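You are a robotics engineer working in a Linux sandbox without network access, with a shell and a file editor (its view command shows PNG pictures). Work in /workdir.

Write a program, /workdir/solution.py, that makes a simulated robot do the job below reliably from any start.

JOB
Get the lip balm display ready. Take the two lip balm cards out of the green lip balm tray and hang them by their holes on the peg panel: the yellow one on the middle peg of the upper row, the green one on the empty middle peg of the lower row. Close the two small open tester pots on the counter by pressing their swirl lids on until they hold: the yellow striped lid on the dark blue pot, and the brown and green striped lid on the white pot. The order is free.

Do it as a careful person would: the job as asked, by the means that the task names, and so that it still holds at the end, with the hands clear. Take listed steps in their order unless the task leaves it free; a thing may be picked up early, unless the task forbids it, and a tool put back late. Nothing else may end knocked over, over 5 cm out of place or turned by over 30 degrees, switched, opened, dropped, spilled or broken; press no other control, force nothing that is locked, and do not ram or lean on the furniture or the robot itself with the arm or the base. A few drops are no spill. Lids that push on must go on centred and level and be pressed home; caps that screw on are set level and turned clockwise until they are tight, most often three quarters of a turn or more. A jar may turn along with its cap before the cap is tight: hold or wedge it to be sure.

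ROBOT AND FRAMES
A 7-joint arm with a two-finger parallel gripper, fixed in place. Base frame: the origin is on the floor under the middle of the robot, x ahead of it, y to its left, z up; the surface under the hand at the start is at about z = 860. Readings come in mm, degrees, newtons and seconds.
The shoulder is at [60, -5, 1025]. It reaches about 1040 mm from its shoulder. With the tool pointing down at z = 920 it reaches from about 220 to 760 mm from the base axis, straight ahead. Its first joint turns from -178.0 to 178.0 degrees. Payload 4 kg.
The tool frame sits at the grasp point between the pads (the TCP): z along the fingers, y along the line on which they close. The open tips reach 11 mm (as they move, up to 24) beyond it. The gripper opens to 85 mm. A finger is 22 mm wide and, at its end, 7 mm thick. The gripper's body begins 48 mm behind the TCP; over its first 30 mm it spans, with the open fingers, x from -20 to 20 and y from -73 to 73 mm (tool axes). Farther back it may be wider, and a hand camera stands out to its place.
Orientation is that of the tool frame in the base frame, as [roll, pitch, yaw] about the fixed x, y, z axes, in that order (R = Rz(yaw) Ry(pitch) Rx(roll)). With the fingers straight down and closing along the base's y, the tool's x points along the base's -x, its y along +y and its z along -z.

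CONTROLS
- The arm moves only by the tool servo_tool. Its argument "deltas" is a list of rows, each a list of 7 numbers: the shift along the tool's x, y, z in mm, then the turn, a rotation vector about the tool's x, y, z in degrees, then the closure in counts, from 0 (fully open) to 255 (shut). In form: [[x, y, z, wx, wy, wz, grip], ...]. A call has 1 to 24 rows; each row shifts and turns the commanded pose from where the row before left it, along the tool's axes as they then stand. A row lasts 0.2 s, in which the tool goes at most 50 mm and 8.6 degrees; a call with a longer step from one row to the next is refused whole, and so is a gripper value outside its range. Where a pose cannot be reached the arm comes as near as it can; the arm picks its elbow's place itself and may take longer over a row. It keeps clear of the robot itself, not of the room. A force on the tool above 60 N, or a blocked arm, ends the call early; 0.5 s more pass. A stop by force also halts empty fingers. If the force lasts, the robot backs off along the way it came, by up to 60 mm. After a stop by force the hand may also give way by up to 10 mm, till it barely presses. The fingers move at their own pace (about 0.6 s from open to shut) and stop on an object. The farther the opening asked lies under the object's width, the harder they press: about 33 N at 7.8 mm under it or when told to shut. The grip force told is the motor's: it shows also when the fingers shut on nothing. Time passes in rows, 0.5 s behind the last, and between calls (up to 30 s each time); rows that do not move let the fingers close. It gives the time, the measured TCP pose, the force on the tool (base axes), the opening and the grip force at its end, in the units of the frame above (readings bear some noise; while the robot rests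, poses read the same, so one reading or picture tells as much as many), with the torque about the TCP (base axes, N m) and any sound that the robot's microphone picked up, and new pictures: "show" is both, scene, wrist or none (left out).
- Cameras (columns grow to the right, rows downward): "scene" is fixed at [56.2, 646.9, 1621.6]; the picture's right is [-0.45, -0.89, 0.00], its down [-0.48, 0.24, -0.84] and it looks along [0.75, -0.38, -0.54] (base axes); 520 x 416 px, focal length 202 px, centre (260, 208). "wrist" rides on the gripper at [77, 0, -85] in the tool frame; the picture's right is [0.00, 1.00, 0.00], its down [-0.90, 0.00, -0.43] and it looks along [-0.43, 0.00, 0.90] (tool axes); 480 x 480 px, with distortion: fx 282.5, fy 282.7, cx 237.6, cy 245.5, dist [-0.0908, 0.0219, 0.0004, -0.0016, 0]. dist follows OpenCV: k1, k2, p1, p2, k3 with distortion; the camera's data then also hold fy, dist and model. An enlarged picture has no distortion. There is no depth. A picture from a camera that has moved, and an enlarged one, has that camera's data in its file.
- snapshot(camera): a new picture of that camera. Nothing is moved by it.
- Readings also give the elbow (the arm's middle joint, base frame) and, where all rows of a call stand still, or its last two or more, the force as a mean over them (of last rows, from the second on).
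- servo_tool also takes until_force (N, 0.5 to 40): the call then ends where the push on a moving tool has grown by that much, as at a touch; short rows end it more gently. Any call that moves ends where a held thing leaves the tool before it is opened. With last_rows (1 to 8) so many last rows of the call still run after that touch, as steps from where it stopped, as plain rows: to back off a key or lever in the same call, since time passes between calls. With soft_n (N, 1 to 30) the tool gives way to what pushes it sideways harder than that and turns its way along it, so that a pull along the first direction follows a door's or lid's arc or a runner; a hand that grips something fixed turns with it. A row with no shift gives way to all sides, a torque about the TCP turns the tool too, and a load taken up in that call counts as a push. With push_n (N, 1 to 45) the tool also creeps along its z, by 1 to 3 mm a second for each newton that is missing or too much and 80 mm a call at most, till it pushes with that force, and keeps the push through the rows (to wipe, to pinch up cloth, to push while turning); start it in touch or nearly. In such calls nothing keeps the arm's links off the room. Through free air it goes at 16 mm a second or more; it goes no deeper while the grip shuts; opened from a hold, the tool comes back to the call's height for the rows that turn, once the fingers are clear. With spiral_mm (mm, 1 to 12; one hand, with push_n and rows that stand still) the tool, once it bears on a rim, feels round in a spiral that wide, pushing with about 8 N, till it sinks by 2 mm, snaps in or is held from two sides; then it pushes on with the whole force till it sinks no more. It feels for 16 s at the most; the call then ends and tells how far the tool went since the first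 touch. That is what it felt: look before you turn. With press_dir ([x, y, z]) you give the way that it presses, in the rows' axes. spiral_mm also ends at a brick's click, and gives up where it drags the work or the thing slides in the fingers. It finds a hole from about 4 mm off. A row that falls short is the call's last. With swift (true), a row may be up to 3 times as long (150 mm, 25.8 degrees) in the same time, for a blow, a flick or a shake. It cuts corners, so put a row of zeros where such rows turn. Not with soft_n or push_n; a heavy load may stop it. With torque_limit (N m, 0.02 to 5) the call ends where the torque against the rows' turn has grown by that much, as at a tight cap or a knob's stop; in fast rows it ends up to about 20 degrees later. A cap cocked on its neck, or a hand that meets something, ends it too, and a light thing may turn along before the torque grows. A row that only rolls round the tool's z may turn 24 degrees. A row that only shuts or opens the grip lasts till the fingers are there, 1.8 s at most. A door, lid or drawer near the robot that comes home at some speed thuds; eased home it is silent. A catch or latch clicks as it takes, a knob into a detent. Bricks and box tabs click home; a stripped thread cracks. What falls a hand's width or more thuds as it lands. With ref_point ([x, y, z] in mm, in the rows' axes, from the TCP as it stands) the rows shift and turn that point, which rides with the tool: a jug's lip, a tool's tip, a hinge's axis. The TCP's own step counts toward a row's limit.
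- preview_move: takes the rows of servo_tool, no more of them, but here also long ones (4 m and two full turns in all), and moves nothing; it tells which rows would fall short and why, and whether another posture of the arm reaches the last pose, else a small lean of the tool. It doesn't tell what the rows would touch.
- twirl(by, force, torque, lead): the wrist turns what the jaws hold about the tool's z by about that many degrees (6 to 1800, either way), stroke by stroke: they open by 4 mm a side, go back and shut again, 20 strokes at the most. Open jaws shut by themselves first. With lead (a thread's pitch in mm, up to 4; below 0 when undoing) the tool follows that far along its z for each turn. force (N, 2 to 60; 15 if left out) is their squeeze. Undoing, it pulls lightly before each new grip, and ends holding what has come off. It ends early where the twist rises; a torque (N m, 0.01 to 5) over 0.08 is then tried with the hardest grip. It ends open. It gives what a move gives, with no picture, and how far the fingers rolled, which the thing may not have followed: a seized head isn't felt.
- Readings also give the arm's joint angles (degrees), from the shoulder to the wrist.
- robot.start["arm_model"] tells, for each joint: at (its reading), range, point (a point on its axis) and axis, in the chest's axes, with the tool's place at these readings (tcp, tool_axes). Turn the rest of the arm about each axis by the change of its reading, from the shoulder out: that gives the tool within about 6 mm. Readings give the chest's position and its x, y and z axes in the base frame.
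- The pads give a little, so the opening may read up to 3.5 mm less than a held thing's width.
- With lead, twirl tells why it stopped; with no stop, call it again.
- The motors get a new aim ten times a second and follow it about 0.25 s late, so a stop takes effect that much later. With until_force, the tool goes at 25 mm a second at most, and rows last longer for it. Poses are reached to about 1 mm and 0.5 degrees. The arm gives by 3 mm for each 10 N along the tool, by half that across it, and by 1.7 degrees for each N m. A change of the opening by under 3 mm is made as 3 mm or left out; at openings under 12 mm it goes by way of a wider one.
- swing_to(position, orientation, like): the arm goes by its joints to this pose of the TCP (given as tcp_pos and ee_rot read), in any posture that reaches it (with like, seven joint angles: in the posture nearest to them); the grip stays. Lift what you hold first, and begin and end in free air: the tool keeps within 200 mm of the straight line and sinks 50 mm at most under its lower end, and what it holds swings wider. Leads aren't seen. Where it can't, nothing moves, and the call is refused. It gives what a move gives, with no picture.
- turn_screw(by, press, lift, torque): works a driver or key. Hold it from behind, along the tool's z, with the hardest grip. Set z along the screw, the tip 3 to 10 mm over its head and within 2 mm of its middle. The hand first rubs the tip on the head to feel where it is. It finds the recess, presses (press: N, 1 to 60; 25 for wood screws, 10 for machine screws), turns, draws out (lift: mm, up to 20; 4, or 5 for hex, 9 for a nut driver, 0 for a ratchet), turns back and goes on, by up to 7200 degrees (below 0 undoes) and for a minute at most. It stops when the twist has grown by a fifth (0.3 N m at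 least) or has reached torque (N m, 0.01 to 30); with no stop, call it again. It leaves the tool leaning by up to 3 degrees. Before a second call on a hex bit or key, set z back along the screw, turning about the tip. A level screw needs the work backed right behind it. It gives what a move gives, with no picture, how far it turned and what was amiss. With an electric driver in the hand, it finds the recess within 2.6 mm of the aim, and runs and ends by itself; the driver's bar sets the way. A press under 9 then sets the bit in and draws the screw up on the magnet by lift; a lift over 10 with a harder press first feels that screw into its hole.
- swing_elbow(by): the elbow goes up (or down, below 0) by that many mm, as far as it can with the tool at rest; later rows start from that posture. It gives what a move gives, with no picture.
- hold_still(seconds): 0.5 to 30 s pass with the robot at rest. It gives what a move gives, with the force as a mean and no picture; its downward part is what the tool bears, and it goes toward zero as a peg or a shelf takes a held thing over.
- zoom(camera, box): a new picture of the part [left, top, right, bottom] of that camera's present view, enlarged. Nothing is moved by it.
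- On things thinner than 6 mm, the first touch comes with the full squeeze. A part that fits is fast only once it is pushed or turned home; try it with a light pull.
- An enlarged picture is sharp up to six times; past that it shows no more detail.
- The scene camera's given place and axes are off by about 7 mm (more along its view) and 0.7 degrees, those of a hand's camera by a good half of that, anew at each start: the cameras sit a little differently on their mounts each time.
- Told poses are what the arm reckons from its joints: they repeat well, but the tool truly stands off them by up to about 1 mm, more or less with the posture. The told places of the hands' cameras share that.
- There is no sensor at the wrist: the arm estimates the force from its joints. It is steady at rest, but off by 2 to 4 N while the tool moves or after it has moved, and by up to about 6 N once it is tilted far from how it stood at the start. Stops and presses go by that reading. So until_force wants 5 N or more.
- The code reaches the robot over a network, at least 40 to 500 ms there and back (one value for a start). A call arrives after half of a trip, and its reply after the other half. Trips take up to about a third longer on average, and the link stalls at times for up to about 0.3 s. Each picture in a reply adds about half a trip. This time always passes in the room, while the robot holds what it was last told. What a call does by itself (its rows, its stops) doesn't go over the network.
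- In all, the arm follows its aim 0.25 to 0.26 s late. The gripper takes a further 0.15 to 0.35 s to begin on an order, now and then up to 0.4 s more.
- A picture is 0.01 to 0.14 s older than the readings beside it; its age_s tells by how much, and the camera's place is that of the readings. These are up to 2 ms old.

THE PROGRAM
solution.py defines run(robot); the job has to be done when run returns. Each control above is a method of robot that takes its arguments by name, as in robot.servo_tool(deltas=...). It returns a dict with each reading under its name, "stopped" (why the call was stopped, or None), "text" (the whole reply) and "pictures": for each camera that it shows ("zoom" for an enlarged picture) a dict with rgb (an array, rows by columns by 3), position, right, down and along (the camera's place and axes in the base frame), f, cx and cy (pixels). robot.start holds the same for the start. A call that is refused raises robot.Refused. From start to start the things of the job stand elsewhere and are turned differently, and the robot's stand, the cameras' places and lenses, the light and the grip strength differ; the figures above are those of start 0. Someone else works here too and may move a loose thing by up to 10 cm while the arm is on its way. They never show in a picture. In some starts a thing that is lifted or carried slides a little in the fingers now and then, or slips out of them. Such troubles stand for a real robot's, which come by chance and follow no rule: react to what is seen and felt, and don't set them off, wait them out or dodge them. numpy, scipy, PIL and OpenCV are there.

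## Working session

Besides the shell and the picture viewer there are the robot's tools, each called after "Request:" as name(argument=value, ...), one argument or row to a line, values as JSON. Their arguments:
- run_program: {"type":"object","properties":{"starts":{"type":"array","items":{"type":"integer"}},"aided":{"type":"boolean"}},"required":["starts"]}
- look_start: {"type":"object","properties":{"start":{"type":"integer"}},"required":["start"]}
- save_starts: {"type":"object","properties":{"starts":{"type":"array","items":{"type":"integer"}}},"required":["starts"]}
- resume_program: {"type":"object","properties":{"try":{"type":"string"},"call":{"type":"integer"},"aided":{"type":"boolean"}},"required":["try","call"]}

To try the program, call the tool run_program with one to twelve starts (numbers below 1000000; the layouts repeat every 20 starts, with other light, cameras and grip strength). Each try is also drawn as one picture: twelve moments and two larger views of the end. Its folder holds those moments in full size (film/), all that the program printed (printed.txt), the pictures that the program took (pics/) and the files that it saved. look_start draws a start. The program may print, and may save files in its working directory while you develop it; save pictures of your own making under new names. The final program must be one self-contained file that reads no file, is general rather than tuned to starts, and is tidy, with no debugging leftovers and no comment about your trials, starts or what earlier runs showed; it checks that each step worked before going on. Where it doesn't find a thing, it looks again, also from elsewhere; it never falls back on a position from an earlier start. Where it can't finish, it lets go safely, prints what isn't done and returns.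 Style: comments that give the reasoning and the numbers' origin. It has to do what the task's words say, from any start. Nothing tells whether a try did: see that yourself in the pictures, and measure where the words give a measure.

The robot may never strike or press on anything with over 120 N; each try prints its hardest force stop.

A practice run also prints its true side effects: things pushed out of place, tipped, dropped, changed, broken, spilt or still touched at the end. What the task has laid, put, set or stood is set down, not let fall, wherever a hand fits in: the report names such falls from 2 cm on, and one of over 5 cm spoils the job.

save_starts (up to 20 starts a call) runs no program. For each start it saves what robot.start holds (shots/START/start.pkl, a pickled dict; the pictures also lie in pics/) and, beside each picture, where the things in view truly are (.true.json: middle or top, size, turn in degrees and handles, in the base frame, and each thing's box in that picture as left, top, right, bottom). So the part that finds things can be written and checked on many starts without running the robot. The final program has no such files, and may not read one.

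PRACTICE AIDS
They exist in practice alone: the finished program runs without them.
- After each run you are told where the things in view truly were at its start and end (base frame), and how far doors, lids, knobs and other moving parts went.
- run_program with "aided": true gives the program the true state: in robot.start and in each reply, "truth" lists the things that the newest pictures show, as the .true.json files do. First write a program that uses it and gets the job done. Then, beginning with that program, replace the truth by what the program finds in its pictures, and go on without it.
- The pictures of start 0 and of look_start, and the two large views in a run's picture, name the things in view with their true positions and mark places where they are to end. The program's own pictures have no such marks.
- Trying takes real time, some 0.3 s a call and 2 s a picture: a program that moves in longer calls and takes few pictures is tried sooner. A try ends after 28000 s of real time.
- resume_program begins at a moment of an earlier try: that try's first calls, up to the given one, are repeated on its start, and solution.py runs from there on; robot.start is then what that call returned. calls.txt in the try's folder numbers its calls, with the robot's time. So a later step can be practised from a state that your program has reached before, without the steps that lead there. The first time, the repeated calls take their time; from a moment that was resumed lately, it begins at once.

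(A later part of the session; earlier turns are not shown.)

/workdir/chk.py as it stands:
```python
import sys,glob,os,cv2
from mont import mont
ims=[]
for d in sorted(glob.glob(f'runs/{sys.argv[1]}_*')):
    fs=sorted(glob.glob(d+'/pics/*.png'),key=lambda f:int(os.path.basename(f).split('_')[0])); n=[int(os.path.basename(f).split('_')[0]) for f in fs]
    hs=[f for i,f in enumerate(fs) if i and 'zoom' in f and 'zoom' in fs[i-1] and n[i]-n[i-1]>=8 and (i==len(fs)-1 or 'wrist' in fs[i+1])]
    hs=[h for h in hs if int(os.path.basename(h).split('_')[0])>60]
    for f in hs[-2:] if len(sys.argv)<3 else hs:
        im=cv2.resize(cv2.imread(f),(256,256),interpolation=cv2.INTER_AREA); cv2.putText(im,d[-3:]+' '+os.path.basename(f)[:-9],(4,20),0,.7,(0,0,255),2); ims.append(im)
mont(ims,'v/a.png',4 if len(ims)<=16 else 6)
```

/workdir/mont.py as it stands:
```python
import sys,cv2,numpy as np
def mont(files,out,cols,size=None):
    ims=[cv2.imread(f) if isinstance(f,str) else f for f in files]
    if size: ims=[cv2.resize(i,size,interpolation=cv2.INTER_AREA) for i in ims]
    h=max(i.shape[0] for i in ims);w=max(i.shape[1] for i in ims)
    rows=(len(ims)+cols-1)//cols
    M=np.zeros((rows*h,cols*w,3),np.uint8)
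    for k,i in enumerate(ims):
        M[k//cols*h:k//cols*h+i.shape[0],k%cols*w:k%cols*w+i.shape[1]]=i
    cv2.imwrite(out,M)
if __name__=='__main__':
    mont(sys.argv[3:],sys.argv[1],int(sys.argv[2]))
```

View /workdir/v/a.png

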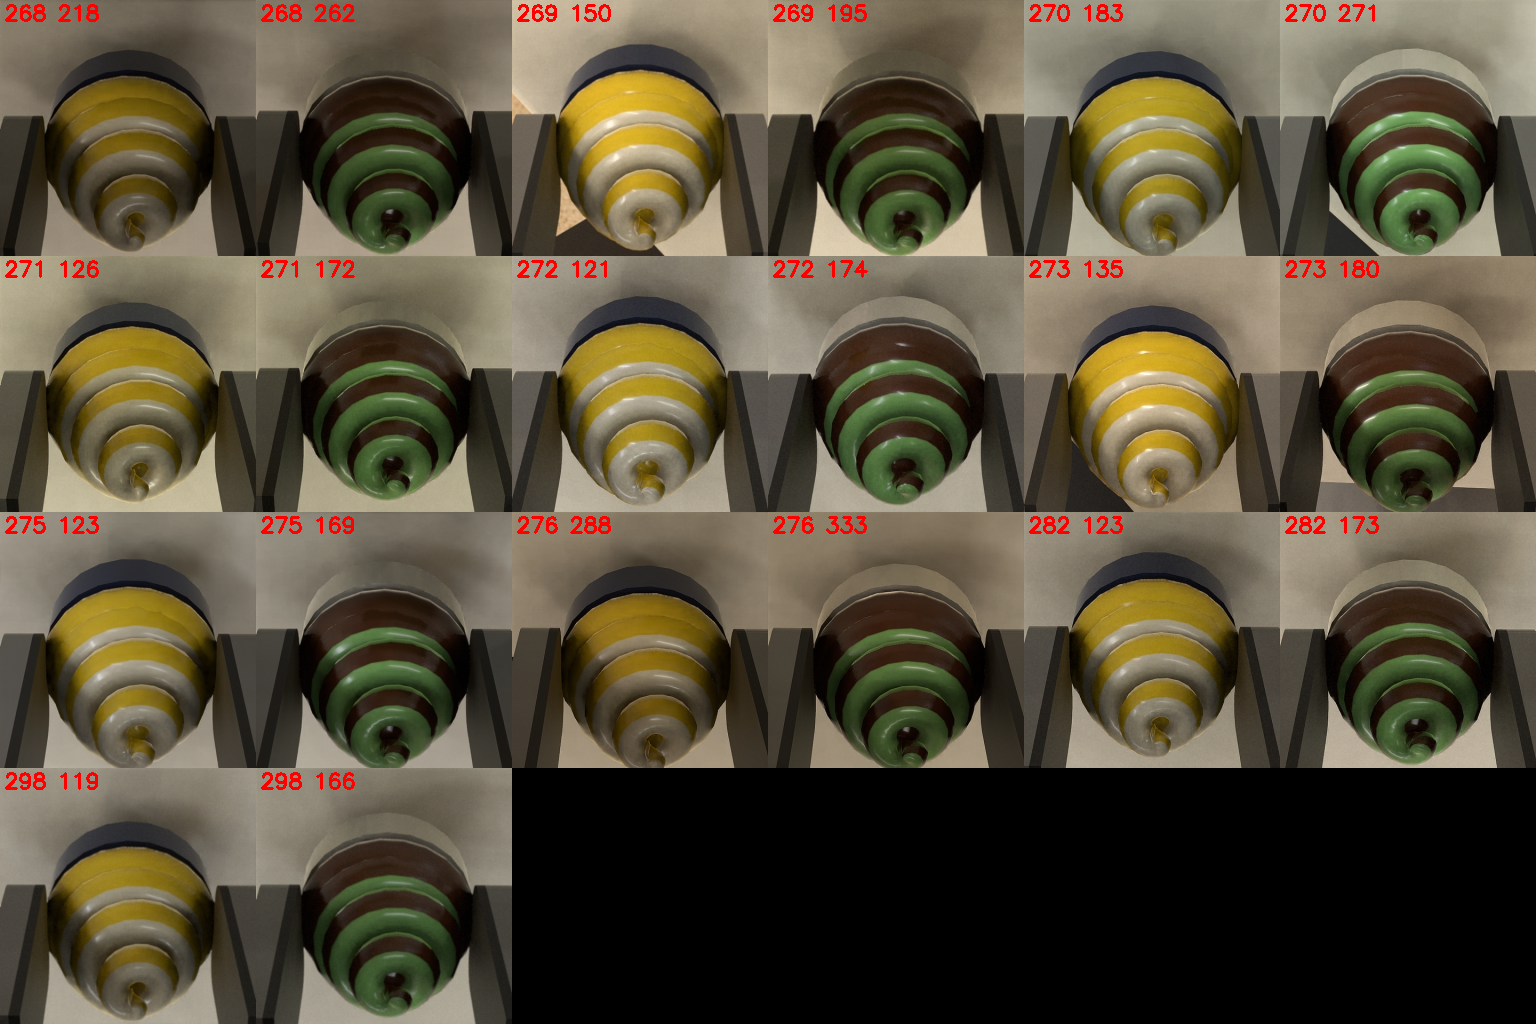

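View /workdir/runs/085_start270/film.png

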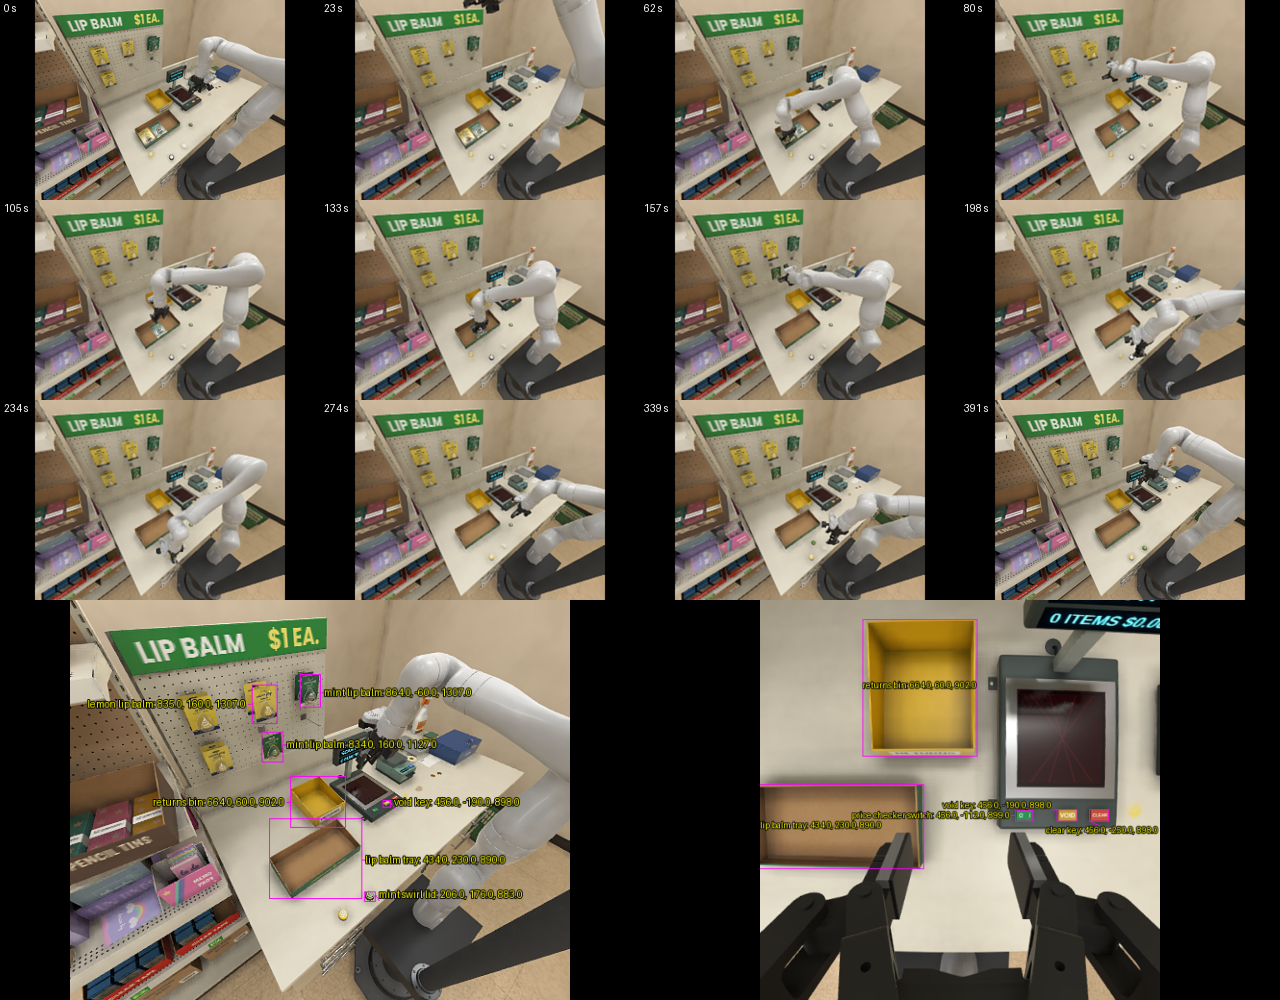

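View /workdir/runs/085_start276/film.png

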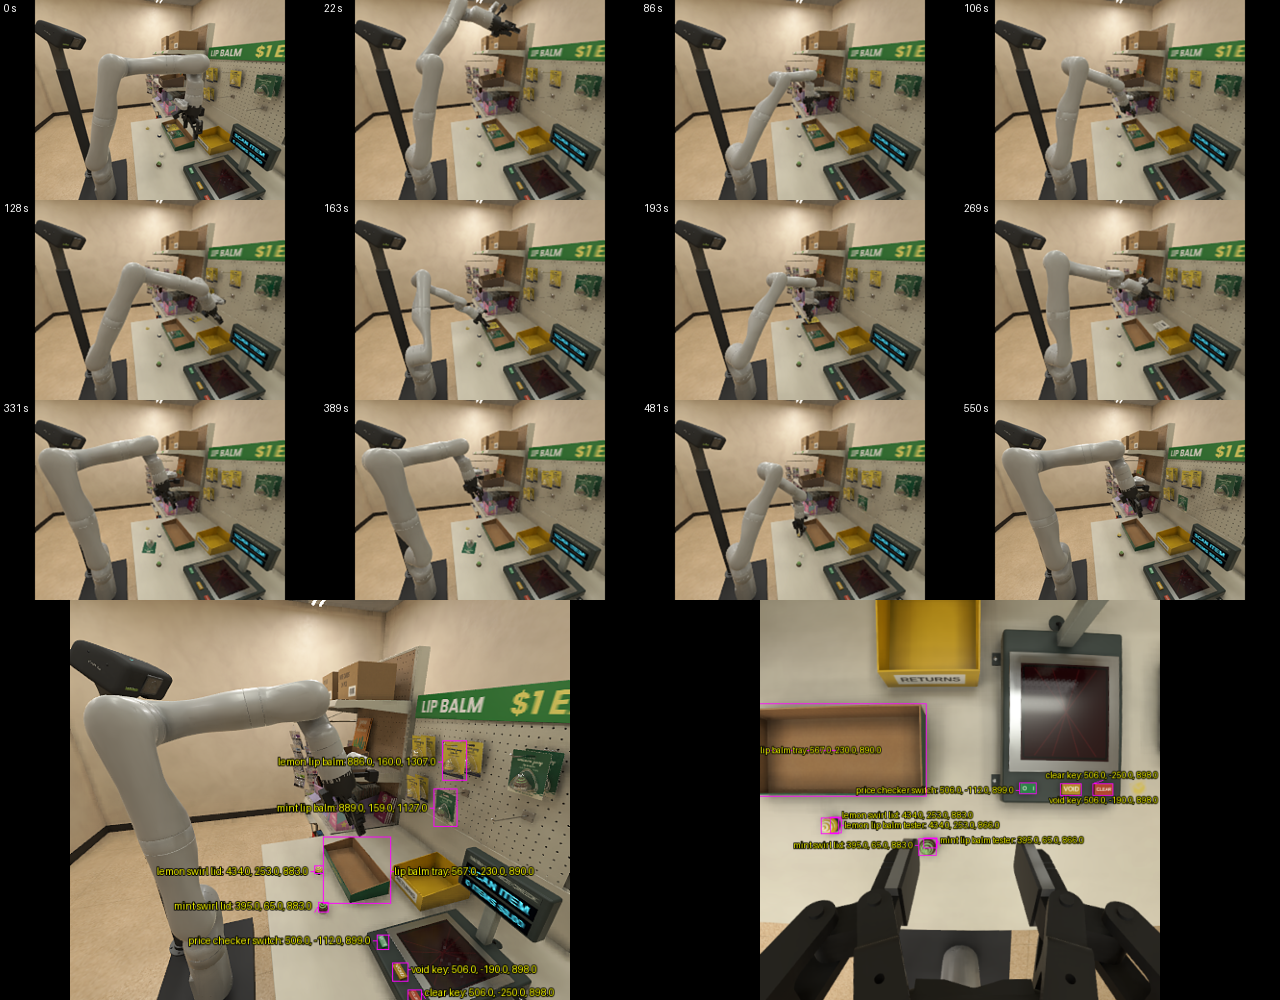

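Request:
run_program(
  starts=[277,279,280,281,283,284,285,286,287,294],
)

```text
start 277: the program ran to its end; ended at 405 s after 211 calls; force stops 0; side effects: none; picture: runs/086_start277/film.png
truly, at the start (base frame, mm): lemon lip balm middle [540.0, 320.0, 880.0], turned -89.0 degrees; upper middle peg top [918.0, 110.0, 1360.0], turned -90.0 degrees; mint lip balm middle [540.0, 218.0, 880.0], turned -89.0 degrees; lower middle peg top [895.0, 110.0, 1180.0], turned -90.0 degrees; lemon lip balm tester middle [284.0, 219.0, 866.0], turned 121.0 degrees; mint lip balm tester middle [360.0, 30.0, 866.0], turned -88.0 degrees; price checker switch middle [506.0, -162.0, 899.0], turned to 12.0 degrees (shut -12.0, open 12.0); void key middle [506.0, -240.0, 898.0], slid to -0.0 (shut 0.0, open 3.0); mint swirl lid middle [360.0, -50.0, 873.0], turned -90.0 degrees; clear key middle [506.0, -300.0, 898.0], slid to -0.0 (shut 0.0, open 3.0); returns bin middle [770.0, 43.0, 902.0], turned -90.0 degrees; lip balm tray middle [540.0, 213.0, 890.0], turned -90.0 degrees
truly, at the end (base frame, mm): lemon lip balm middle [876.0, 110.0, 1307.0], turned -90.0 degrees; upper middle peg top [918.0, 110.0, 1360.0], turned -90.0 degrees; mint lip balm middle [881.0, 110.0, 1127.0], turned -90.0 degrees; lower middle peg top [895.0, 110.0, 1180.0], turned -90.0 degrees; lemon lip balm tester middle [283.0, 219.0, 866.0], turned 121.0 degrees; mint lip balm tester middle [359.0, 32.0, 866.0], turned -87.0 degrees; mint swirl lid middle [359.0, 32.0, 883.0], turned -28.0 degrees; price checker switch middle [506.0, -162.0, 899.0], turned to 12.0 degrees (shut -12.0, open 12.0); void key middle [506.0, -240.0, 898.0], slid to -0.0 (shut 0.0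, open 3.0); lip balm tray middle [540.0, 213.0, 890.0], turned -90.0 degrees; lemon swirl lid middle [283.0, 219.0, 883.0], turned -92.0 degrees; clear key middle [506.0, -300.0, 898.0], slid to -0.0 (shut 0.0, open 3.0)
truly, parts that move: price checker switch turns from -12 (shut) to 12 (open) degrees: 12 at the start, 12 to 12 on the way, 12 at the end; void key slides from 0 (shut) to 3 (open) mm: -0 at the start, -0 to -0 on the way, -0 at the end; clear key slides from 0 (shut) to 3 (open) mm: -0 at the start, -0 to -0 on the way, -0 at the end; top stock chest drawer slides from 0 (shut) to 615 (open) mm: 0 at the start, 0 to 0 on the way, 0 at the end; second stock chest drawer slides from 0 (shut) to 615 (open) mm: 0 at the start, 0 to 0 on the way, 0 at the end
Done: hang the yellow card.
green card: it was not where it had been seen
Done: hang the green card.
Done: close the dark blue pot.
Done: close the white pot.

start 279: the program ran to its end; ended at 231 s after 162 calls; force stops 0; side effects: none; picture: runs/086_start279/film.png
truly, at the start (base frame, mm): lemon lip balm middle [534.0, 287.0, 880.0], turned -89.0 degrees; upper middle peg top [868.0, 110.0, 1360.0], turned -90.0 degrees; mint lip balm middle [534.0, 185.0, 880.0], turned -89.0 degrees; lower middle peg top [845.0, 110.0, 1180.0], turned -90.0 degrees; lemon lip balm tester middle [381.0, 270.0, 866.0], turned 105.0 degrees; mint lip balm tester middle [308.0, 124.0, 866.0], turned 64.0 degrees; price checker switch middle [456.0, -162.0, 899.0], turned to 12.0 degrees (shut -12.0, open 12.0); void key middle [456.0, -240.0, 898.0], slid to -0.0 (shut 0.0, open 3.0); clear key middle [456.0, -300.0, 898.0], slid to -0.0 (shut 0.0, open 3.0); mint swirl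 lid middle [310.0, -50.0, 873.0], turned -90.0 degrees; lip balm tray middle [534.0, 180.0, 890.0], turned -90.0 degrees; returns bin middle [764.0, 10.0, 902.0], turned -90.0 degrees; mint lip balm middle [864.0, -110.0, 1307.0], turned -90.0 degrees
truly, at the end (base frame, mm): lemon lip balm middle [837.0, 109.0, 1307.0], turned -87.0 degrees; upper middle peg top [868.0, 110.0, 1360.0], turned -90.0 degrees; mint lip balm middle [836.0, 110.0, 1127.0], turned -89.0 degrees; lower middle peg top [845.0, 110.0, 1180.0], turned -90.0 degrees; lemon lip balm tester middle [381.0, 271.0, 866.0], turned 105.0 degrees; mint lip balm tester middle [307.0, 124.0, 866.0], turned 64.0 degrees; price checker switch middle [456.0, -162.0, 899.0], turned to 12.0 degrees (shut -12.0, open 12.0); mint swirl lid middle [307.0, 124.0, 883.0], turned -50.0 degrees; lip balm tray middle [534.0, 180.0, 890.0], turned -90.0 degrees; void key middle [456.0, -240.0, 898.0], slid to -0.0 (shut 0.0, open 3.0); clear key middle [456.0, -300.0, 898.0], slid to -0.0 (shut 0.0, open 3.0); lemon swirl lid middle [381.0, 271.0, 883.0], turned -102.0 degrees; mint lip balm middle [864.0, -110.0, 1307.0], turned -90.0 degrees; returns bin middle [764.0, 10.0, 902.0], turned -90.0 degrees
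truly, parts that move: price checker switch turns from -12 (shut) to 12 (open) degrees: 12 at the start, 12 to 12 on the way, 12 at the end; void key slides from 0 (shut) to 3 (open) mm: -0 at the start, -0 to -0 on the way, -0 at the end; clear key slides from 0 (shut) to 3 (open) mm: -0 at the start, -0 to -0 on the way, -0 at the end
Done: hang the yellow card.
Done: hang the green card.
Done: close the dark blue pot.
Done: close the white pot.

start 280: the program ran to its end; ended at 566 s after 309 calls; force stops 0; side effects: none; picture: runs/086_start280/film.png
truly, at the start (base frame, mm): lemon lip balm middle [490.0, 385.0, 880.0], turned -89.0 degrees; upper middle peg top [868.0, 160.0, 1360.0], turned -90.0 degrees; mint lip balm middle [490.0, 283.0, 880.0], turned -89.0 degrees; lower middle peg top [845.0, 160.0, 1180.0], turned -90.0 degrees; lemon lip balm tester middle [348.0, 312.0, 866.0], turned -24.0 degrees; mint lip balm tester middle [265.0, 88.0, 866.0], turned -31.0 degrees; price checker switch middle [456.0, -112.0, 899.0], turned to 12.0 degrees (shut -12.0, open 12.0); void key middle [456.0, -190.0, 898.0], slid to -0.0 (shut 0.0, open 3.0); clear key middle [456.0, -250.0, 898.0], slid to -0.0 (shut 0.0, open 3.0); mint swirl lid middle [310.0, 0.0, 873.0], turned -90.0 degrees; returns bin middle [720.0, 108.0, 902.0], turned -90.0 degrees; mint lip balm middle [864.0, -60.0, 1307.0], turned -90.0 degrees; label printer lid middle [648.0, -450.0, 950.0], turned to -0.0 degrees (shut 0.0, open 110.0); lip balm tray middle [490.0, 278.0, 890.0], turned -90.0 degrees
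truly, at the end (base frame, mm): lemon lip balm middle [829.0, 160.0, 1307.0], turned -90.0 degrees; upper middle peg top [868.0, 160.0, 1360.0], turned -90.0 degrees; mint lip balm middle [852.0, 161.0, 1127.0], turned -91.0 degrees; lower middle peg top [845.0, 160.0, 1180.0], turned -90.0 degrees; lemon lip balm tester middle [347.0, 313.0, 866.0], turned -24.0 degrees; mint lip balm tester middle [266.0, 88.0, 866.0], turned -31.0 degrees; price checker switch middle [456.0, -112.0, 899.0], turned to 12.0 degrees (shut -12.0, open 12.0); void key middle [456.0, -190.0, 898.0], slid to -0.0 (shut 0.0, open 3.0); mint swirl lid middle [266.0, 88.0, 883.0], turned -67.0 degrees; clear key middle [456.0, -250.0, 898.0], slid to -0.0 (shut 0.0, open 3.0); mint lip balm middle [864.0, -60.0, 1307.0], turned -90.0 degrees; lip balm tray middle [490.0, 278.0, 890.0], turned -90.0 degrees; returns bin middle [712.0, 146.0, 902.0], turned -97.0 degrees
truly, parts that move: price checker switch turns from -12 (shut) to 12 (open) degrees: 12 at the start, 12 to 12 on the way, 12 at the end; void key slides from 0 (shut) to 3 (open) mm: -0 at the start, -0 to -0 on the way, -0 at the end; clear key slides from 0 (shut) to 3 (open) mm: -0 at the start, -0 to -0 on the way, -0 at the end; label printer lid turns from 0 (shut) to 110 (open) degrees: -0 at the start, -0 to -0 on the way, -0 at the end; print key slides from 0 (shut) to 3 (open) mm: -0 at the start, -0 to -0 on the way, -0 at the end; top stock chest drawer slides from 0 (shut) to 615 (open) mm: 0 at the start, 0 to 0 on the way, 0 at the end; second stock chest drawer slides from 0 (shut) to 615 (open) mm: 0 at the start, 0 to 0 on the way, 0 at the end; left counter cupboard door turns from 0 (shut) to 108 (open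) degrees: 0 at the start, 0 to 0 on the way, 0 at the end
Done: hang the yellow card.
green card: it does not hang on its peg
green card: it slipped out of the fingers
green card: it slipped out of the fingers
green card: it slipped out of the fingers
green card: it was not where it had been seen
Done: hang the green card.
Done: close the dark blue pot.
Done: close the white pot.

start 281: the program ran to its end; ended at 240 s after 153 calls; force stops 0; side effects: none; picture: runs/086_start281/film.png
truly, at the start (base frame, mm): lemon lip balm middle [435.0, 337.0, 880.0], turned -89.0 degrees; upper middle peg top [868.0, 160.0, 1360.0], turned -90.0 degrees; mint lip balm middle [435.0, 235.0, 880.0], turned -89.0 degrees; lower middle peg top [845.0, 160.0, 1180.0], turned -90.0 degrees; lemon lip balm tester middle [301.0, 195.0, 866.0], turned -24.0 degrees; mint lip balm tester middle [259.0, 38.0, 866.0], turned -40.0 degrees; price checker switch middle [456.0, -112.0, 899.0], turned to 12.0 degrees (shut -12.0, open 12.0); mint swirl lid middle [310.0, 0.0, 873.0], turned -90.0 degrees; void key middle [456.0, -190.0, 898.0], slid to -0.0 (shut 0.0, open 3.0); clear key middle [456.0, -250.0, 898.0], slid to -0.0 (shut 0.0, open 3.0); lip balm tray middle [435.0, 230.0, 890.0], turned -90.0 degrees; returns bin middle [665.0, 60.0, 902.0], turned -90.0 degrees
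truly, at the end (base frame, mm): lemon lip balm middle [836.0, 159.0, 1307.0], turned -86.0 degrees; upper middle peg top [868.0, 160.0, 1360.0], turned -90.0 degrees; mint lip balm middle [840.0, 160.0, 1127.0], turned -91.0 degrees; lower middle peg top [845.0, 160.0, 1180.0], turned -90.0 degrees; mint lip balm tester middle [260.0, 38.0, 866.0], turned -40.0 degrees; price checker switch middle [456.0, -112.0, 899.0], turned to 12.0 degrees (shut -12.0, open 12.0); void key middle [456.0, -190.0, 898.0], slid to -0.0 (shut 0.0, open 3.0); mint swirl lid middle [260.0, 38.0, 883.0], turned -94.0 degrees; returns bin middle [665.0, 60.0, 902.0], turned -90.0 degrees; clear key middle [456.0, -250.0, 898.0], slid to -0.0 (shut 0.0, open 3.0); lip balm tray middle [435.0, 230.0, 890.0], turned -90.0 degrees; lemon swirl lid middle [301.0, 195.0, 883.0], turned -65.0 degrees; mint lip balm middle [864.0, -60.0, 1307.0], turned -90.0 degrees
truly, parts that move: price checker switch turns from -12 (shut) to 12 (open) degrees: 12 at the start, 12 to 12 on the way, 12 at the end; void key slides from 0 (shut) to 3 (open) mm: -0 at the start, -0 to -0 on the way, -0 at the end; clear key slides from 0 (shut) to 3 (open) mm: -0 at the start, -0 to -0 on the way, -0 at the end; label printer lid turns from 0 (shut) to 110 (open) degrees: -0 at the start, -0 to -0 on the way, -0 at the end; print key slides from 0 (shut) to 3 (open) mm: -0 at the start, -0 to -0 on the way, -0 at the end
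Done: hang the yellow card.
Done: hang the green card.
Done: close the dark blue pot.
Done: close the white pot.

start 283: the program ran to its end; ended at 392 s after 219 calls; force stops 0; side effects: none; picture: runs/086_start283/film.png
truly, at the start (base frame, mm): lemon lip balm middle [648.0, 337.0, 880.0], turned -89.0 degrees; upper middle peg top [918.0, 160.0, 1360.0], turned -90.0 degrees; mint lip balm middle [648.0, 235.0, 880.0], turned -89.0 degrees; lower middle peg top [895.0, 160.0, 1180.0], turned -90.0 degrees; lemon lip balm tester middle [304.0, 339.0, 866.0], turned -153.0 degrees; mint lip balm tester middle [333.0, 162.0, 866.0], turned 135.0 degrees; price checker switch middle [506.0, -112.0, 899.0], turned to 12.0 degrees (shut -12.0, open 12.0); void key middle [506.0, -190.0, 898.0], slid to -0.0 (shut 0.0, open 3.0); clear key middle [506.0, -250.0, 898.0], slid to -0.0 (shut 0.0, open 3.0); mint swirl lid middle [360.0, 0.0, 873.0], turned -90.0 degrees; lip balm tray middle [648.0, 230.0, 890.0], turned -90.0 degrees; label printer lid middle [698.0, -450.0, 950.0], turned to -0.0 degrees (shut 0.0, open 110.0)
truly, at the end (base frame, mm): lemon lip balm middle [890.0, 160.0, 1307.0], turned -87.0 degrees; upper middle peg top [918.0, 160.0, 1360.0], turned -90.0 degrees; mint lip balm middle [888.0, 160.0, 1127.0], turned -91.0 degrees; lower middle peg top [895.0, 160.0, 1180.0], turned -90.0 degrees; lemon lip balm tester middle [305.0, 340.0, 866.0], turned -152.0 degrees; mint lip balm tester middle [334.0, 162.0, 866.0], turned 135.0 degrees; price checker switch middle [506.0, -112.0, 899.0], turned to 12.0 degrees (shut -12.0, open 12.0); void key middle [506.0, -190.0, 898.0], slid to -0.0 (shut 0.0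, open 3.0); mint swirl lid middle [334.0, 162.0, 883.0], turned -60.0 degrees; clear key middle [506.0, -250.0, 898.0], slid to -0.0 (shut 0.0, open 3.0); lip balm tray middle [648.0, 230.0, 890.0], turned -90.0 degrees
truly, parts that move: price checker switch turns from -12 (shut) to 12 (open) degrees: 12 at the start, 12 to 12 on the way, 12 at the end; void key slides from 0 (shut) to 3 (open) mm: -0 at the start, -0 to -0 on the way, -0 at the end; clear key slides from 0 (shut) to 3 (open) mm: -0 at the start, -0 to -0 on the way, -0 at the end; label printer lid turns from 0 (shut) to 110 (open) degrees: -0 at the start, -0 to -0 on the way, -0 at the end; print key slides from 0 (shut) to 3 (open) mm: -0 at the start, -0 to -0 on the way, -0 at the end; top stock chest drawer slides from 0 (shut) to 615 (open) mm: 0 at the start, 0 to 0 on the way, 0 at the end; second stock chest drawer slides from 0 (shut) to 615 (open) mm: 0 at the start, 0 to 0 on the way, 0 at the end; third stock chest drawer slides from 0 (shut) to 615 (open) mm: 0 at the start, 0 to 0 on the way, 0 at the end
Done: hang the yellow card.
green card: it slipped out of the fingers
green card: it was not where it had been seen
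green card: it slipped out of the fingers
Done: hang the green card.
Done: close the dark blue pot.
Done: close the white pot.

start 284: the program ran to its end; ended at 289 s after 175 calls; force stops 0; side effects: none; picture: runs/086_start284/film.png
truly, at the start (base frame, mm): lemon lip balm middle [563.0, 287.0, 880.0], turned -89.0 degrees; upper middle peg top [868.0, 110.0, 1360.0], turned -90.0 degrees; mint lip balm middle [563.0, 185.0, 880.0], turned -89.0 degrees; lower middle peg top [845.0, 110.0, 1180.0], turned -90.0 degrees; lemon lip balm tester middle [401.0, 203.0, 866.0], turned 87.0 degrees; mint lip balm tester middle [350.0, 135.0, 866.0], turned 81.0 degrees; price checker switch middle [456.0, -162.0, 899.0], turned to 12.0 degrees (shut -12.0, open 12.0); void key middle [456.0, -240.0, 898.0], slid to -0.0 (shut 0.0, open 3.0); clear key middle [456.0, -300.0, 898.0], slid to -0.0 (shut 0.0, open 3.0); mint swirl lid middle [310.0, -50.0, 873.0], turned -90.0 degrees; lip balm tray middle [563.0, 180.0, 890.0], turned -90.0 degrees; returns bin middle [793.0, 10.0, 902.0], turned -90.0 degrees; mint lip balm middle [864.0, -110.0, 1307.0], turned -90.0 degrees
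truly, at the end (base frame, mm): lemon lip balm middle [834.0, 110.0, 1307.0], turned -90.0 degrees; upper middle peg top [868.0, 110.0, 1360.0], turned -90.0 degrees; mint lip balm middle [830.0, 110.0, 1127.0], turned -90.0 degrees; lower middle peg top [845.0, 110.0, 1180.0], turned -90.0 degrees; lemon lip balm tester middle [400.0, 204.0, 866.0], turned 87.0 degrees; mint lip balm tester middle [349.0, 136.0, 866.0], turned 82.0 degrees; price checker switch middle [456.0, -162.0, 899.0], turned to 12.0 degrees (shut -12.0, open 12.0); mint swirl lid middle [349.0, 136.0, 883.0], turned -51.0 degrees; lemon swirl lid middle [400.0, 204.0, 883.0], turned -112.0 degrees; void key middle [456.0, -240.0, 898.0], slid to -0.0 (shut 0.0, open 3.0); lip balm tray middle [563.0, 180.0, 890.0], turned -90.0 degrees; clear key middle [456.0, -300.0, 898.0], slid to -0.0 (shut 0.0, open 3.0); mint lip balm middle [864.0, -110.0, 1307.0], turned -90.0 degrees
truly, parts that move: price checker switch turns from -12 (shut) to 12 (open) degrees: 12 at the start, 12 to 12 on the way, 12 at the end; void key slides from 0 (shut) to 3 (open) mm: -0 at the start, -0 to -0 on the way, -0 at the end; clear key slides from 0 (shut) to 3 (open) mm: -0 at the start, -0 to -0 on the way, -0 at the end; top stock chest drawer slides from 0 (shut) to 615 (open) mm: 0 at the start, 0 to 0 on the way, 0 at the end; second stock chest drawer slides from 0 (shut) to 615 (open) mm: 0 at the start, 0 to 0 on the way, 0 at the end; third stock chest drawer slides from 0 (shut) to 615 (open) mm: 0 at the start, 0 to 0 on the way, 0 at the end; left counter cupboard door turns from 0 (shut) to 108 (open) degrees: 0 at the start, 0 to 0 on the way, 0 at the end
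Done: hang the yellow card.
green card: it slipped out of the fingers
Done: hang the green card.
Done: close the dark blue pot.
Done: close the white pot.

start 285: the program ran to its end; ended at 266 s after 169 calls; force stops 0; side effects: none; picture: runs/086_start285/film.png
truly, at the start (base frame, mm): lemon lip balm middle [543.0, 387.0, 880.0], turned -89.0 degrees; upper middle peg top [868.0, 210.0, 1360.0], turned -90.0 degrees; mint lip balm middle [543.0, 285.0, 880.0], turned -89.0 degrees; lower middle peg top [845.0, 210.0, 1180.0], turned -90.0 degrees; lemon lip balm tester middle [326.0, 279.0, 866.0], turned 46.0 degrees; mint lip balm tester middle [191.0, 231.0, 866.0], turned -145.0 degrees; price checker switch middle [456.0, -62.0, 899.0], turned to 12.0 degrees (shut -12.0, open 12.0); void key middle [456.0, -140.0, 898.0], slid to -0.0 (shut 0.0, open 3.0); mint swirl lid middle [310.0, 50.0, 873.0], turned -90.0 degrees; clear key middle [456.0, -200.0, 898.0], slid to -0.0 (shut 0.0, open 3.0); lip balm tray middle [543.0, 280.0, 890.0], turned -90.0 degrees
truly, at the end (base frame, mm): lemon lip balm middle [839.0, 210.0, 1307.0], turned -89.0 degrees; upper middle peg top [868.0, 210.0, 1360.0], turned -90.0 degrees; mint lip balm middle [823.0, 210.0, 1127.0], turned -91.0 degrees; lower middle peg top [845.0, 210.0, 1180.0], turned -90.0 degrees; lemon lip balm tester middle [326.0, 279.0, 866.0], turned 46.0 degrees; mint lip balm tester middle [192.0, 232.0, 866.0], turned -145.0 degrees; price checker switch middle [456.0, -62.0, 899.0], turned to 12.0 degrees (shut -12.0, open 12.0); void key middle [456.0, -140.0, 898.0], slid to -0.0 (shut 0.0, open 3.0); clear key middle [456.0, -200.0, 898.0], slid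 to -0.0 (shut 0.0, open 3.0); mint lip balm middle [864.0, -10.0, 1307.0], turned -90.0 degrees; lip balm tray middle [543.0, 280.0, 890.0], turned -90.0 degrees; lemon swirl lid middle [326.0, 279.0, 883.0], turned -103.0 degrees
truly, parts that move: price checker switch turns from -12 (shut) to 12 (open) degrees: 12 at the start, 12 to 12 on the way, 12 at the end; void key slides from 0 (shut) to 3 (open) mm: -0 at the start, -0 to -0 on the way, -0 at the end; clear key slides from 0 (shut) to 3 (open) mm: -0 at the start, -0 to -0 on the way, -0 at the end; label printer lid turns from 0 (shut) to 110 (open) degrees: -0 at the start, -0 to -0 on the way, -0 at the end; print key slides from 0 (shut) to 3 (open) mm: -0 at the start, -0 to -0 on the way, -0 at the end
Done: hang the yellow card.
Done: hang the green card.
yellow lid: it slipped out of the fingers
Done: close the dark blue pot.
Done: close the white pot.

start 286: the program ran to its end; ended at 244 s after 152 calls; force stops 0; side effects: none; picture: runs/086_start286/film.png
truly, at the start (base frame, mm): lemon lip balm middle [504.0, 337.0, 880.0], turned -89.0 degrees; upper middle peg top [918.0, 160.0, 1360.0], turned -90.0 degrees; mint lip balm middle [504.0, 235.0, 880.0], turned -89.0 degrees; lower middle peg top [895.0, 160.0, 1180.0], turned -90.0 degrees; lemon lip balm tester middle [239.0, 363.0, 866.0], turned 146.0 degrees; mint lip balm tester middle [395.0, 139.0, 866.0], turned 71.0 degrees; mint swirl lid middle [360.0, 0.0, 873.0], turned -90.0 degrees; price checker switch middle [506.0, -112.0, 899.0], turned to 12.0 degrees (shut -12.0, open 12.0); void key middle [506.0, -190.0, 898.0], slid to -0.0 (shut 0.0, open 3.0); clear key middle [506.0, -250.0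, 898.0], slid to -0.0 (shut 0.0, open 3.0); lip balm tray middle [504.0, 230.0, 890.0], turned -90.0 degrees
truly, at the end (base frame, mm): lemon lip balm middle [885.0, 160.0, 1307.0], turned -88.0 degrees; upper middle peg top [918.0, 160.0, 1360.0], turned -90.0 degrees; mint lip balm middle [884.0, 160.0, 1127.0], turned -90.0 degrees; lower middle peg top [895.0, 160.0, 1180.0], turned -90.0 degrees; lemon lip balm tester middle [240.0, 364.0, 866.0], turned 146.0 degrees; mint lip balm tester middle [396.0, 139.0, 866.0], turned 71.0 degrees; price checker switch middle [506.0, -112.0, 899.0], turned to 12.0 degrees (shut -12.0, open 12.0); mint swirl lid middle [396.0, 139.0, 883.0], turned -97.0 degrees; void key middle [506.0, -190.0, 898.0], slid to -0.0 (shut 0.0, open 3.0); clear key middle [506.0, -250.0, 898.0], slid to -0.0 (shut 0.0, open 3.0); lip balm tray middle [504.0, 230.0, 890.0], turned -90.0 degrees; returns bin middle [734.0, 60.0, 902.0], turned -90.0 degrees
truly, parts that move: price checker switch turns from -12 (shut) to 12 (open) degrees: 12 at the start, 12 to 12 on the way, 12 at the end; void key slides from 0 (shut) to 3 (open) mm: -0 at the start, -0 to -0 on the way, -0 at the end; clear key slides from 0 (shut) to 3 (open) mm: -0 at the start, -0 to -0 on the way, -0 at the end; print key slides from 0 (shut) to 3 (open) mm: -0 at the start, -0 to -0 on the way, -0 at the end; top stock chest drawer slides from 0 (shut) to 615 (open) mm: 0 at the start, 0 to 0 on the way, 0 at the end; second stock chest drawer slides from 0 (shut) to 615 (open) mm: 0 at the start, 0 to 0 on the way, 0 at the end; third stock chest drawer slides from 0 (shut) to 615 (open) mm: 0 at the start, 0 to 0 on the way, 0 at the end; left counter cupboard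 door turns from 0 (shut) to 108 (open) degrees: 0 at the start, 0 to 0 on the way, 0 at the end
Done: hang the yellow card.
Done: hang the green card.
Done: close the dark blue pot.
Done: close the white pot.

start 287: the program ran to its end; ended at 224 s after 156 calls; force stops 0; side effects: none; picture: runs/086_start287/film.png
truly, at the start (base frame, mm): lemon lip balm middle [573.0, 337.0, 880.0], turned -89.0 degrees; upper middle peg top [868.0, 160.0, 1360.0], turned -90.0 degrees; mint lip balm middle [573.0, 235.0, 880.0], turned -89.0 degrees; lower middle peg top [845.0, 160.0, 1180.0], turned -90.0 degrees; lemon lip balm tester middle [335.0, 327.0, 866.0], turned 34.0 degrees; mint lip balm tester middle [335.0, 117.0, 866.0], turned 71.0 degrees; price checker switch middle [456.0, -112.0, 899.0], turned to 12.0 degrees (shut -12.0, open 12.0); void key middle [456.0, -190.0, 898.0], slid to -0.0 (shut 0.0, open 3.0); clear key middle [456.0, -250.0, 898.0], slid to -0.0 (shut 0.0, open 3.0); mint swirl lid middle [310.0, 0.0, 873.0], turned -90.0 degrees; mint lip balm middle [864.0, -60.0, 1307.0], turned -90.0 degrees; lip balm tray middle [573.0, 230.0, 890.0], turned -90.0 degrees; returns bin middle [803.0, 60.0, 902.0], turned -90.0 degrees; label printer lid middle [648.0, -450.0, 950.0], turned to -0.0 degrees (shut 0.0, open 110.0); label printer middle [610.0, -450.0, 895.0], turned -90.0 degrees
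truly, at the end (base frame, mm): lemon lip balm middle [833.0, 160.0, 1307.0], turned -90.0 degrees; upper middle peg top [868.0, 160.0, 1360.0], turned -90.0 degrees; mint lip balm middle [832.0, 160.0, 1127.0], turned -90.0 degrees; lower middle peg top [845.0, 160.0, 1180.0], turned -90.0 degrees; lemon lip balm tester middle [335.0, 327.0, 866.0], turned 34.0 degrees; mint lip balm tester middle [336.0, 117.0, 866.0], turned 71.0 degrees; price checker switch middle [456.0, -112.0, 899.0], turned to 12.0 degrees (shut -12.0, open 12.0); void key middle [456.0, -190.0, 898.0], slid to -0.0 (shut 0.0, open 3.0); mint swirl lid middle [336.0, 117.0, 883.0], turned -67.0 degrees; clear key middle [456.0, -250.0, 898.0], slid to -0.0 (shut 0.0, open 3.0); lip balm tray middle [573.0, 230.0, 890.0], turned -90.0 degrees; mint lip balm middle [864.0, -60.0, 1307.0], turned -90.0 degrees
truly, parts that move: price checker switch turns from -12 (shut) to 12 (open) degrees: 12 at the start, 12 to 12 on the way, 12 at the end; void key slides from 0 (shut) to 3 (open) mm: -0 at the start, -0 to -0 on the way, -0 at the end; clear key slides from 0 (shut) to 3 (open) mm: -0 at the start, -0 to -0 on the way, -0 at the end; label printer lid turns from 0 (shut) to 110 (open) degrees: -0 at the start, -0 to -0 on the way, -0 at the end; print key slides from 0 (shut) to 3 (open) mm: -0 at the start, -0 to -0 on the way, -0 at the end
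Done: hang the yellow card.
Done: hang the green card.
Done: close the dark blue pot.
Done: close the white pot.

start 294: the program ran to its end; ended at 249 s after 149 calls; force stops 0; side effects: none; picture: runs/086_start294/film.png
truly, at the start (base frame, mm): lemon lip balm middle [660.0, 337.0, 880.0], turned -89.0 degrees; upper middle peg top [918.0, 160.0, 1360.0], turned -90.0 degrees; mint lip balm middle [660.0, 235.0, 880.0], turned -89.0 degrees; lower middle peg top [895.0, 160.0, 1180.0], turned -90.0 degrees; lemon lip balm tester middle [301.0, 263.0, 866.0], turned 142.0 degrees; mint lip balm tester middle [379.0, 111.0, 866.0], turned -123.0 degrees; price checker switch middle [506.0, -112.0, 899.0], turned to 12.0 degrees (shut -12.0, open 12.0); void key middle [506.0, -190.0, 898.0], slid to -0.0 (shut 0.0, open 3.0); clear key middle [506.0, -250.0, 898.0], slid to -0.0 (shut 0.0, open 3.0); mint swirl lid middle [360.0, 0.0, 873.0], turned -90.0 degrees; lip balm tray middle [660.0, 230.0, 890.0], turned -90.0 degrees
truly, at the end (base frame, mm): lemon lip balm middle [888.0, 160.0, 1307.0], turned -88.0 degrees; upper middle peg top [918.0, 160.0, 1360.0], turned -90.0 degrees; mint lip balm middle [890.0, 160.0, 1127.0], turned -91.0 degrees; lower middle peg top [895.0, 160.0, 1180.0], turned -90.0 degrees; lemon lip balm tester middle [300.0, 262.0, 866.0], turned 143.0 degrees; mint lip balm tester middle [379.0, 110.0, 866.0], turned -122.0 degrees; price checker switch middle [506.0, -112.0, 899.0], turned to 12.0 degrees (shut -12.0, open 12.0); mint swirl lid middle [379.0, 110.0, 883.0], turned -71.0 degrees; void key middle [506.0, -190.0, 898.0], slid to -0.0 (shut 0.0, open 3.0); clear key middle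 [506.0, -250.0, 898.0], slid to -0.0 (shut 0.0, open 3.0); lemon swirl lid middle [300.0, 262.0, 883.0], turned -93.0 degrees
truly, parts that move: price checker switch turns from -12 (shut) to 12 (open) degrees: 12 at the start, 12 to 12 on the way, 12 at the end; void key slides from 0 (shut) to 3 (open) mm: -0 at the start, -0 to -0 on the way, -0 at the end; clear key slides from 0 (shut) to 3 (open) mm: -0 at the start, -0 to -0 on the way, -0 at the end; print key slides from 0 (shut) to 3 (open) mm: -0 at the start, -0 to -0 on the way, -0 at the end
Done: hang the yellow card.
Done: hang the green card.
Done: close the dark blue pot.
Done: close the white pot.
```

```bash
cd /workdir && python chk.py 086 all; md5sum solution.py runs/086_start294/solution.py runs/085_start298/solution.py; python -m pyflakes solution.py; grep -nE "open\(|pickle|truth|import " solution.py; grep -niE "#.*\b(start [0-9]|trial|earlier run|tried on|debug|todo)\b" solution.py; for r in runs/08[56]_*; do echo "$(basename $r) card_slips=$(grep -c 'card: it slipped\|does not hang' $r/printed.txt) lid_slips=$(grep -c 'lid: it slipped' $r/printed.txt) other=$(grep -c 'not where\|did not hold' $r/printed.txt)"; done
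```

```text
bbcdcf50096f356808d75215fa1d27f1  solution.py
bbcdcf50096f356808d75215fa1d27f1  runs/086_start294/solution.py
bbcdcf50096f356808d75215fa1d27f1  runs/085_start298/solution.py
8:import warnings
9:from collections import namedtuple
10:from contextlib import suppress
11:from itertools import product
13:import cv2
14:import numpy as np
15:from scipy import ndimage
16:from scipy.spatial.transform import Rotation
085_start268 card_slips=2 lid_slips=0 other=1
085_start269 card_slips=0 lid_slips=1 other=0
085_start270 card_slips=1 lid_slips=2 other=1
085_start271 card_slips=0 lid_slips=0 other=0
085_start272 card_slips=0 lid_slips=0 other=0
085_start273 card_slips=0 lid_slips=0 other=1
085_start275 card_slips=0 lid_slips=0 other=0
085_start276 card_slips=4 lid_slips=0 other=0
085_start282 card_slips=0 lid_slips=0 other=0
085_start298 card_slips=0 lid_slips=0 other=0
086_start277 card_slips=0 lid_slips=0 other=1
086_start279 card_slips=0 lid_slips=0 other=0
086_start280 card_slips=4 lid_slips=0 other=1
086_start281 card_slips=0 lid_slips=0 other=0
086_start283 card_slips=2 lid_slips=0 other=1
086_start284 card_slips=1 lid_slips=0 other=0
086_start285 card_slips=0 lid_slips=1 other=0
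086_start286 card_slips=0 lid_slips=0 other=0
086_start287 card_slips=0 lid_slips=0 other=0
086_start294 card_slips=0 lid_slips=0 other=0
python3.13: No module named pyflakes
```

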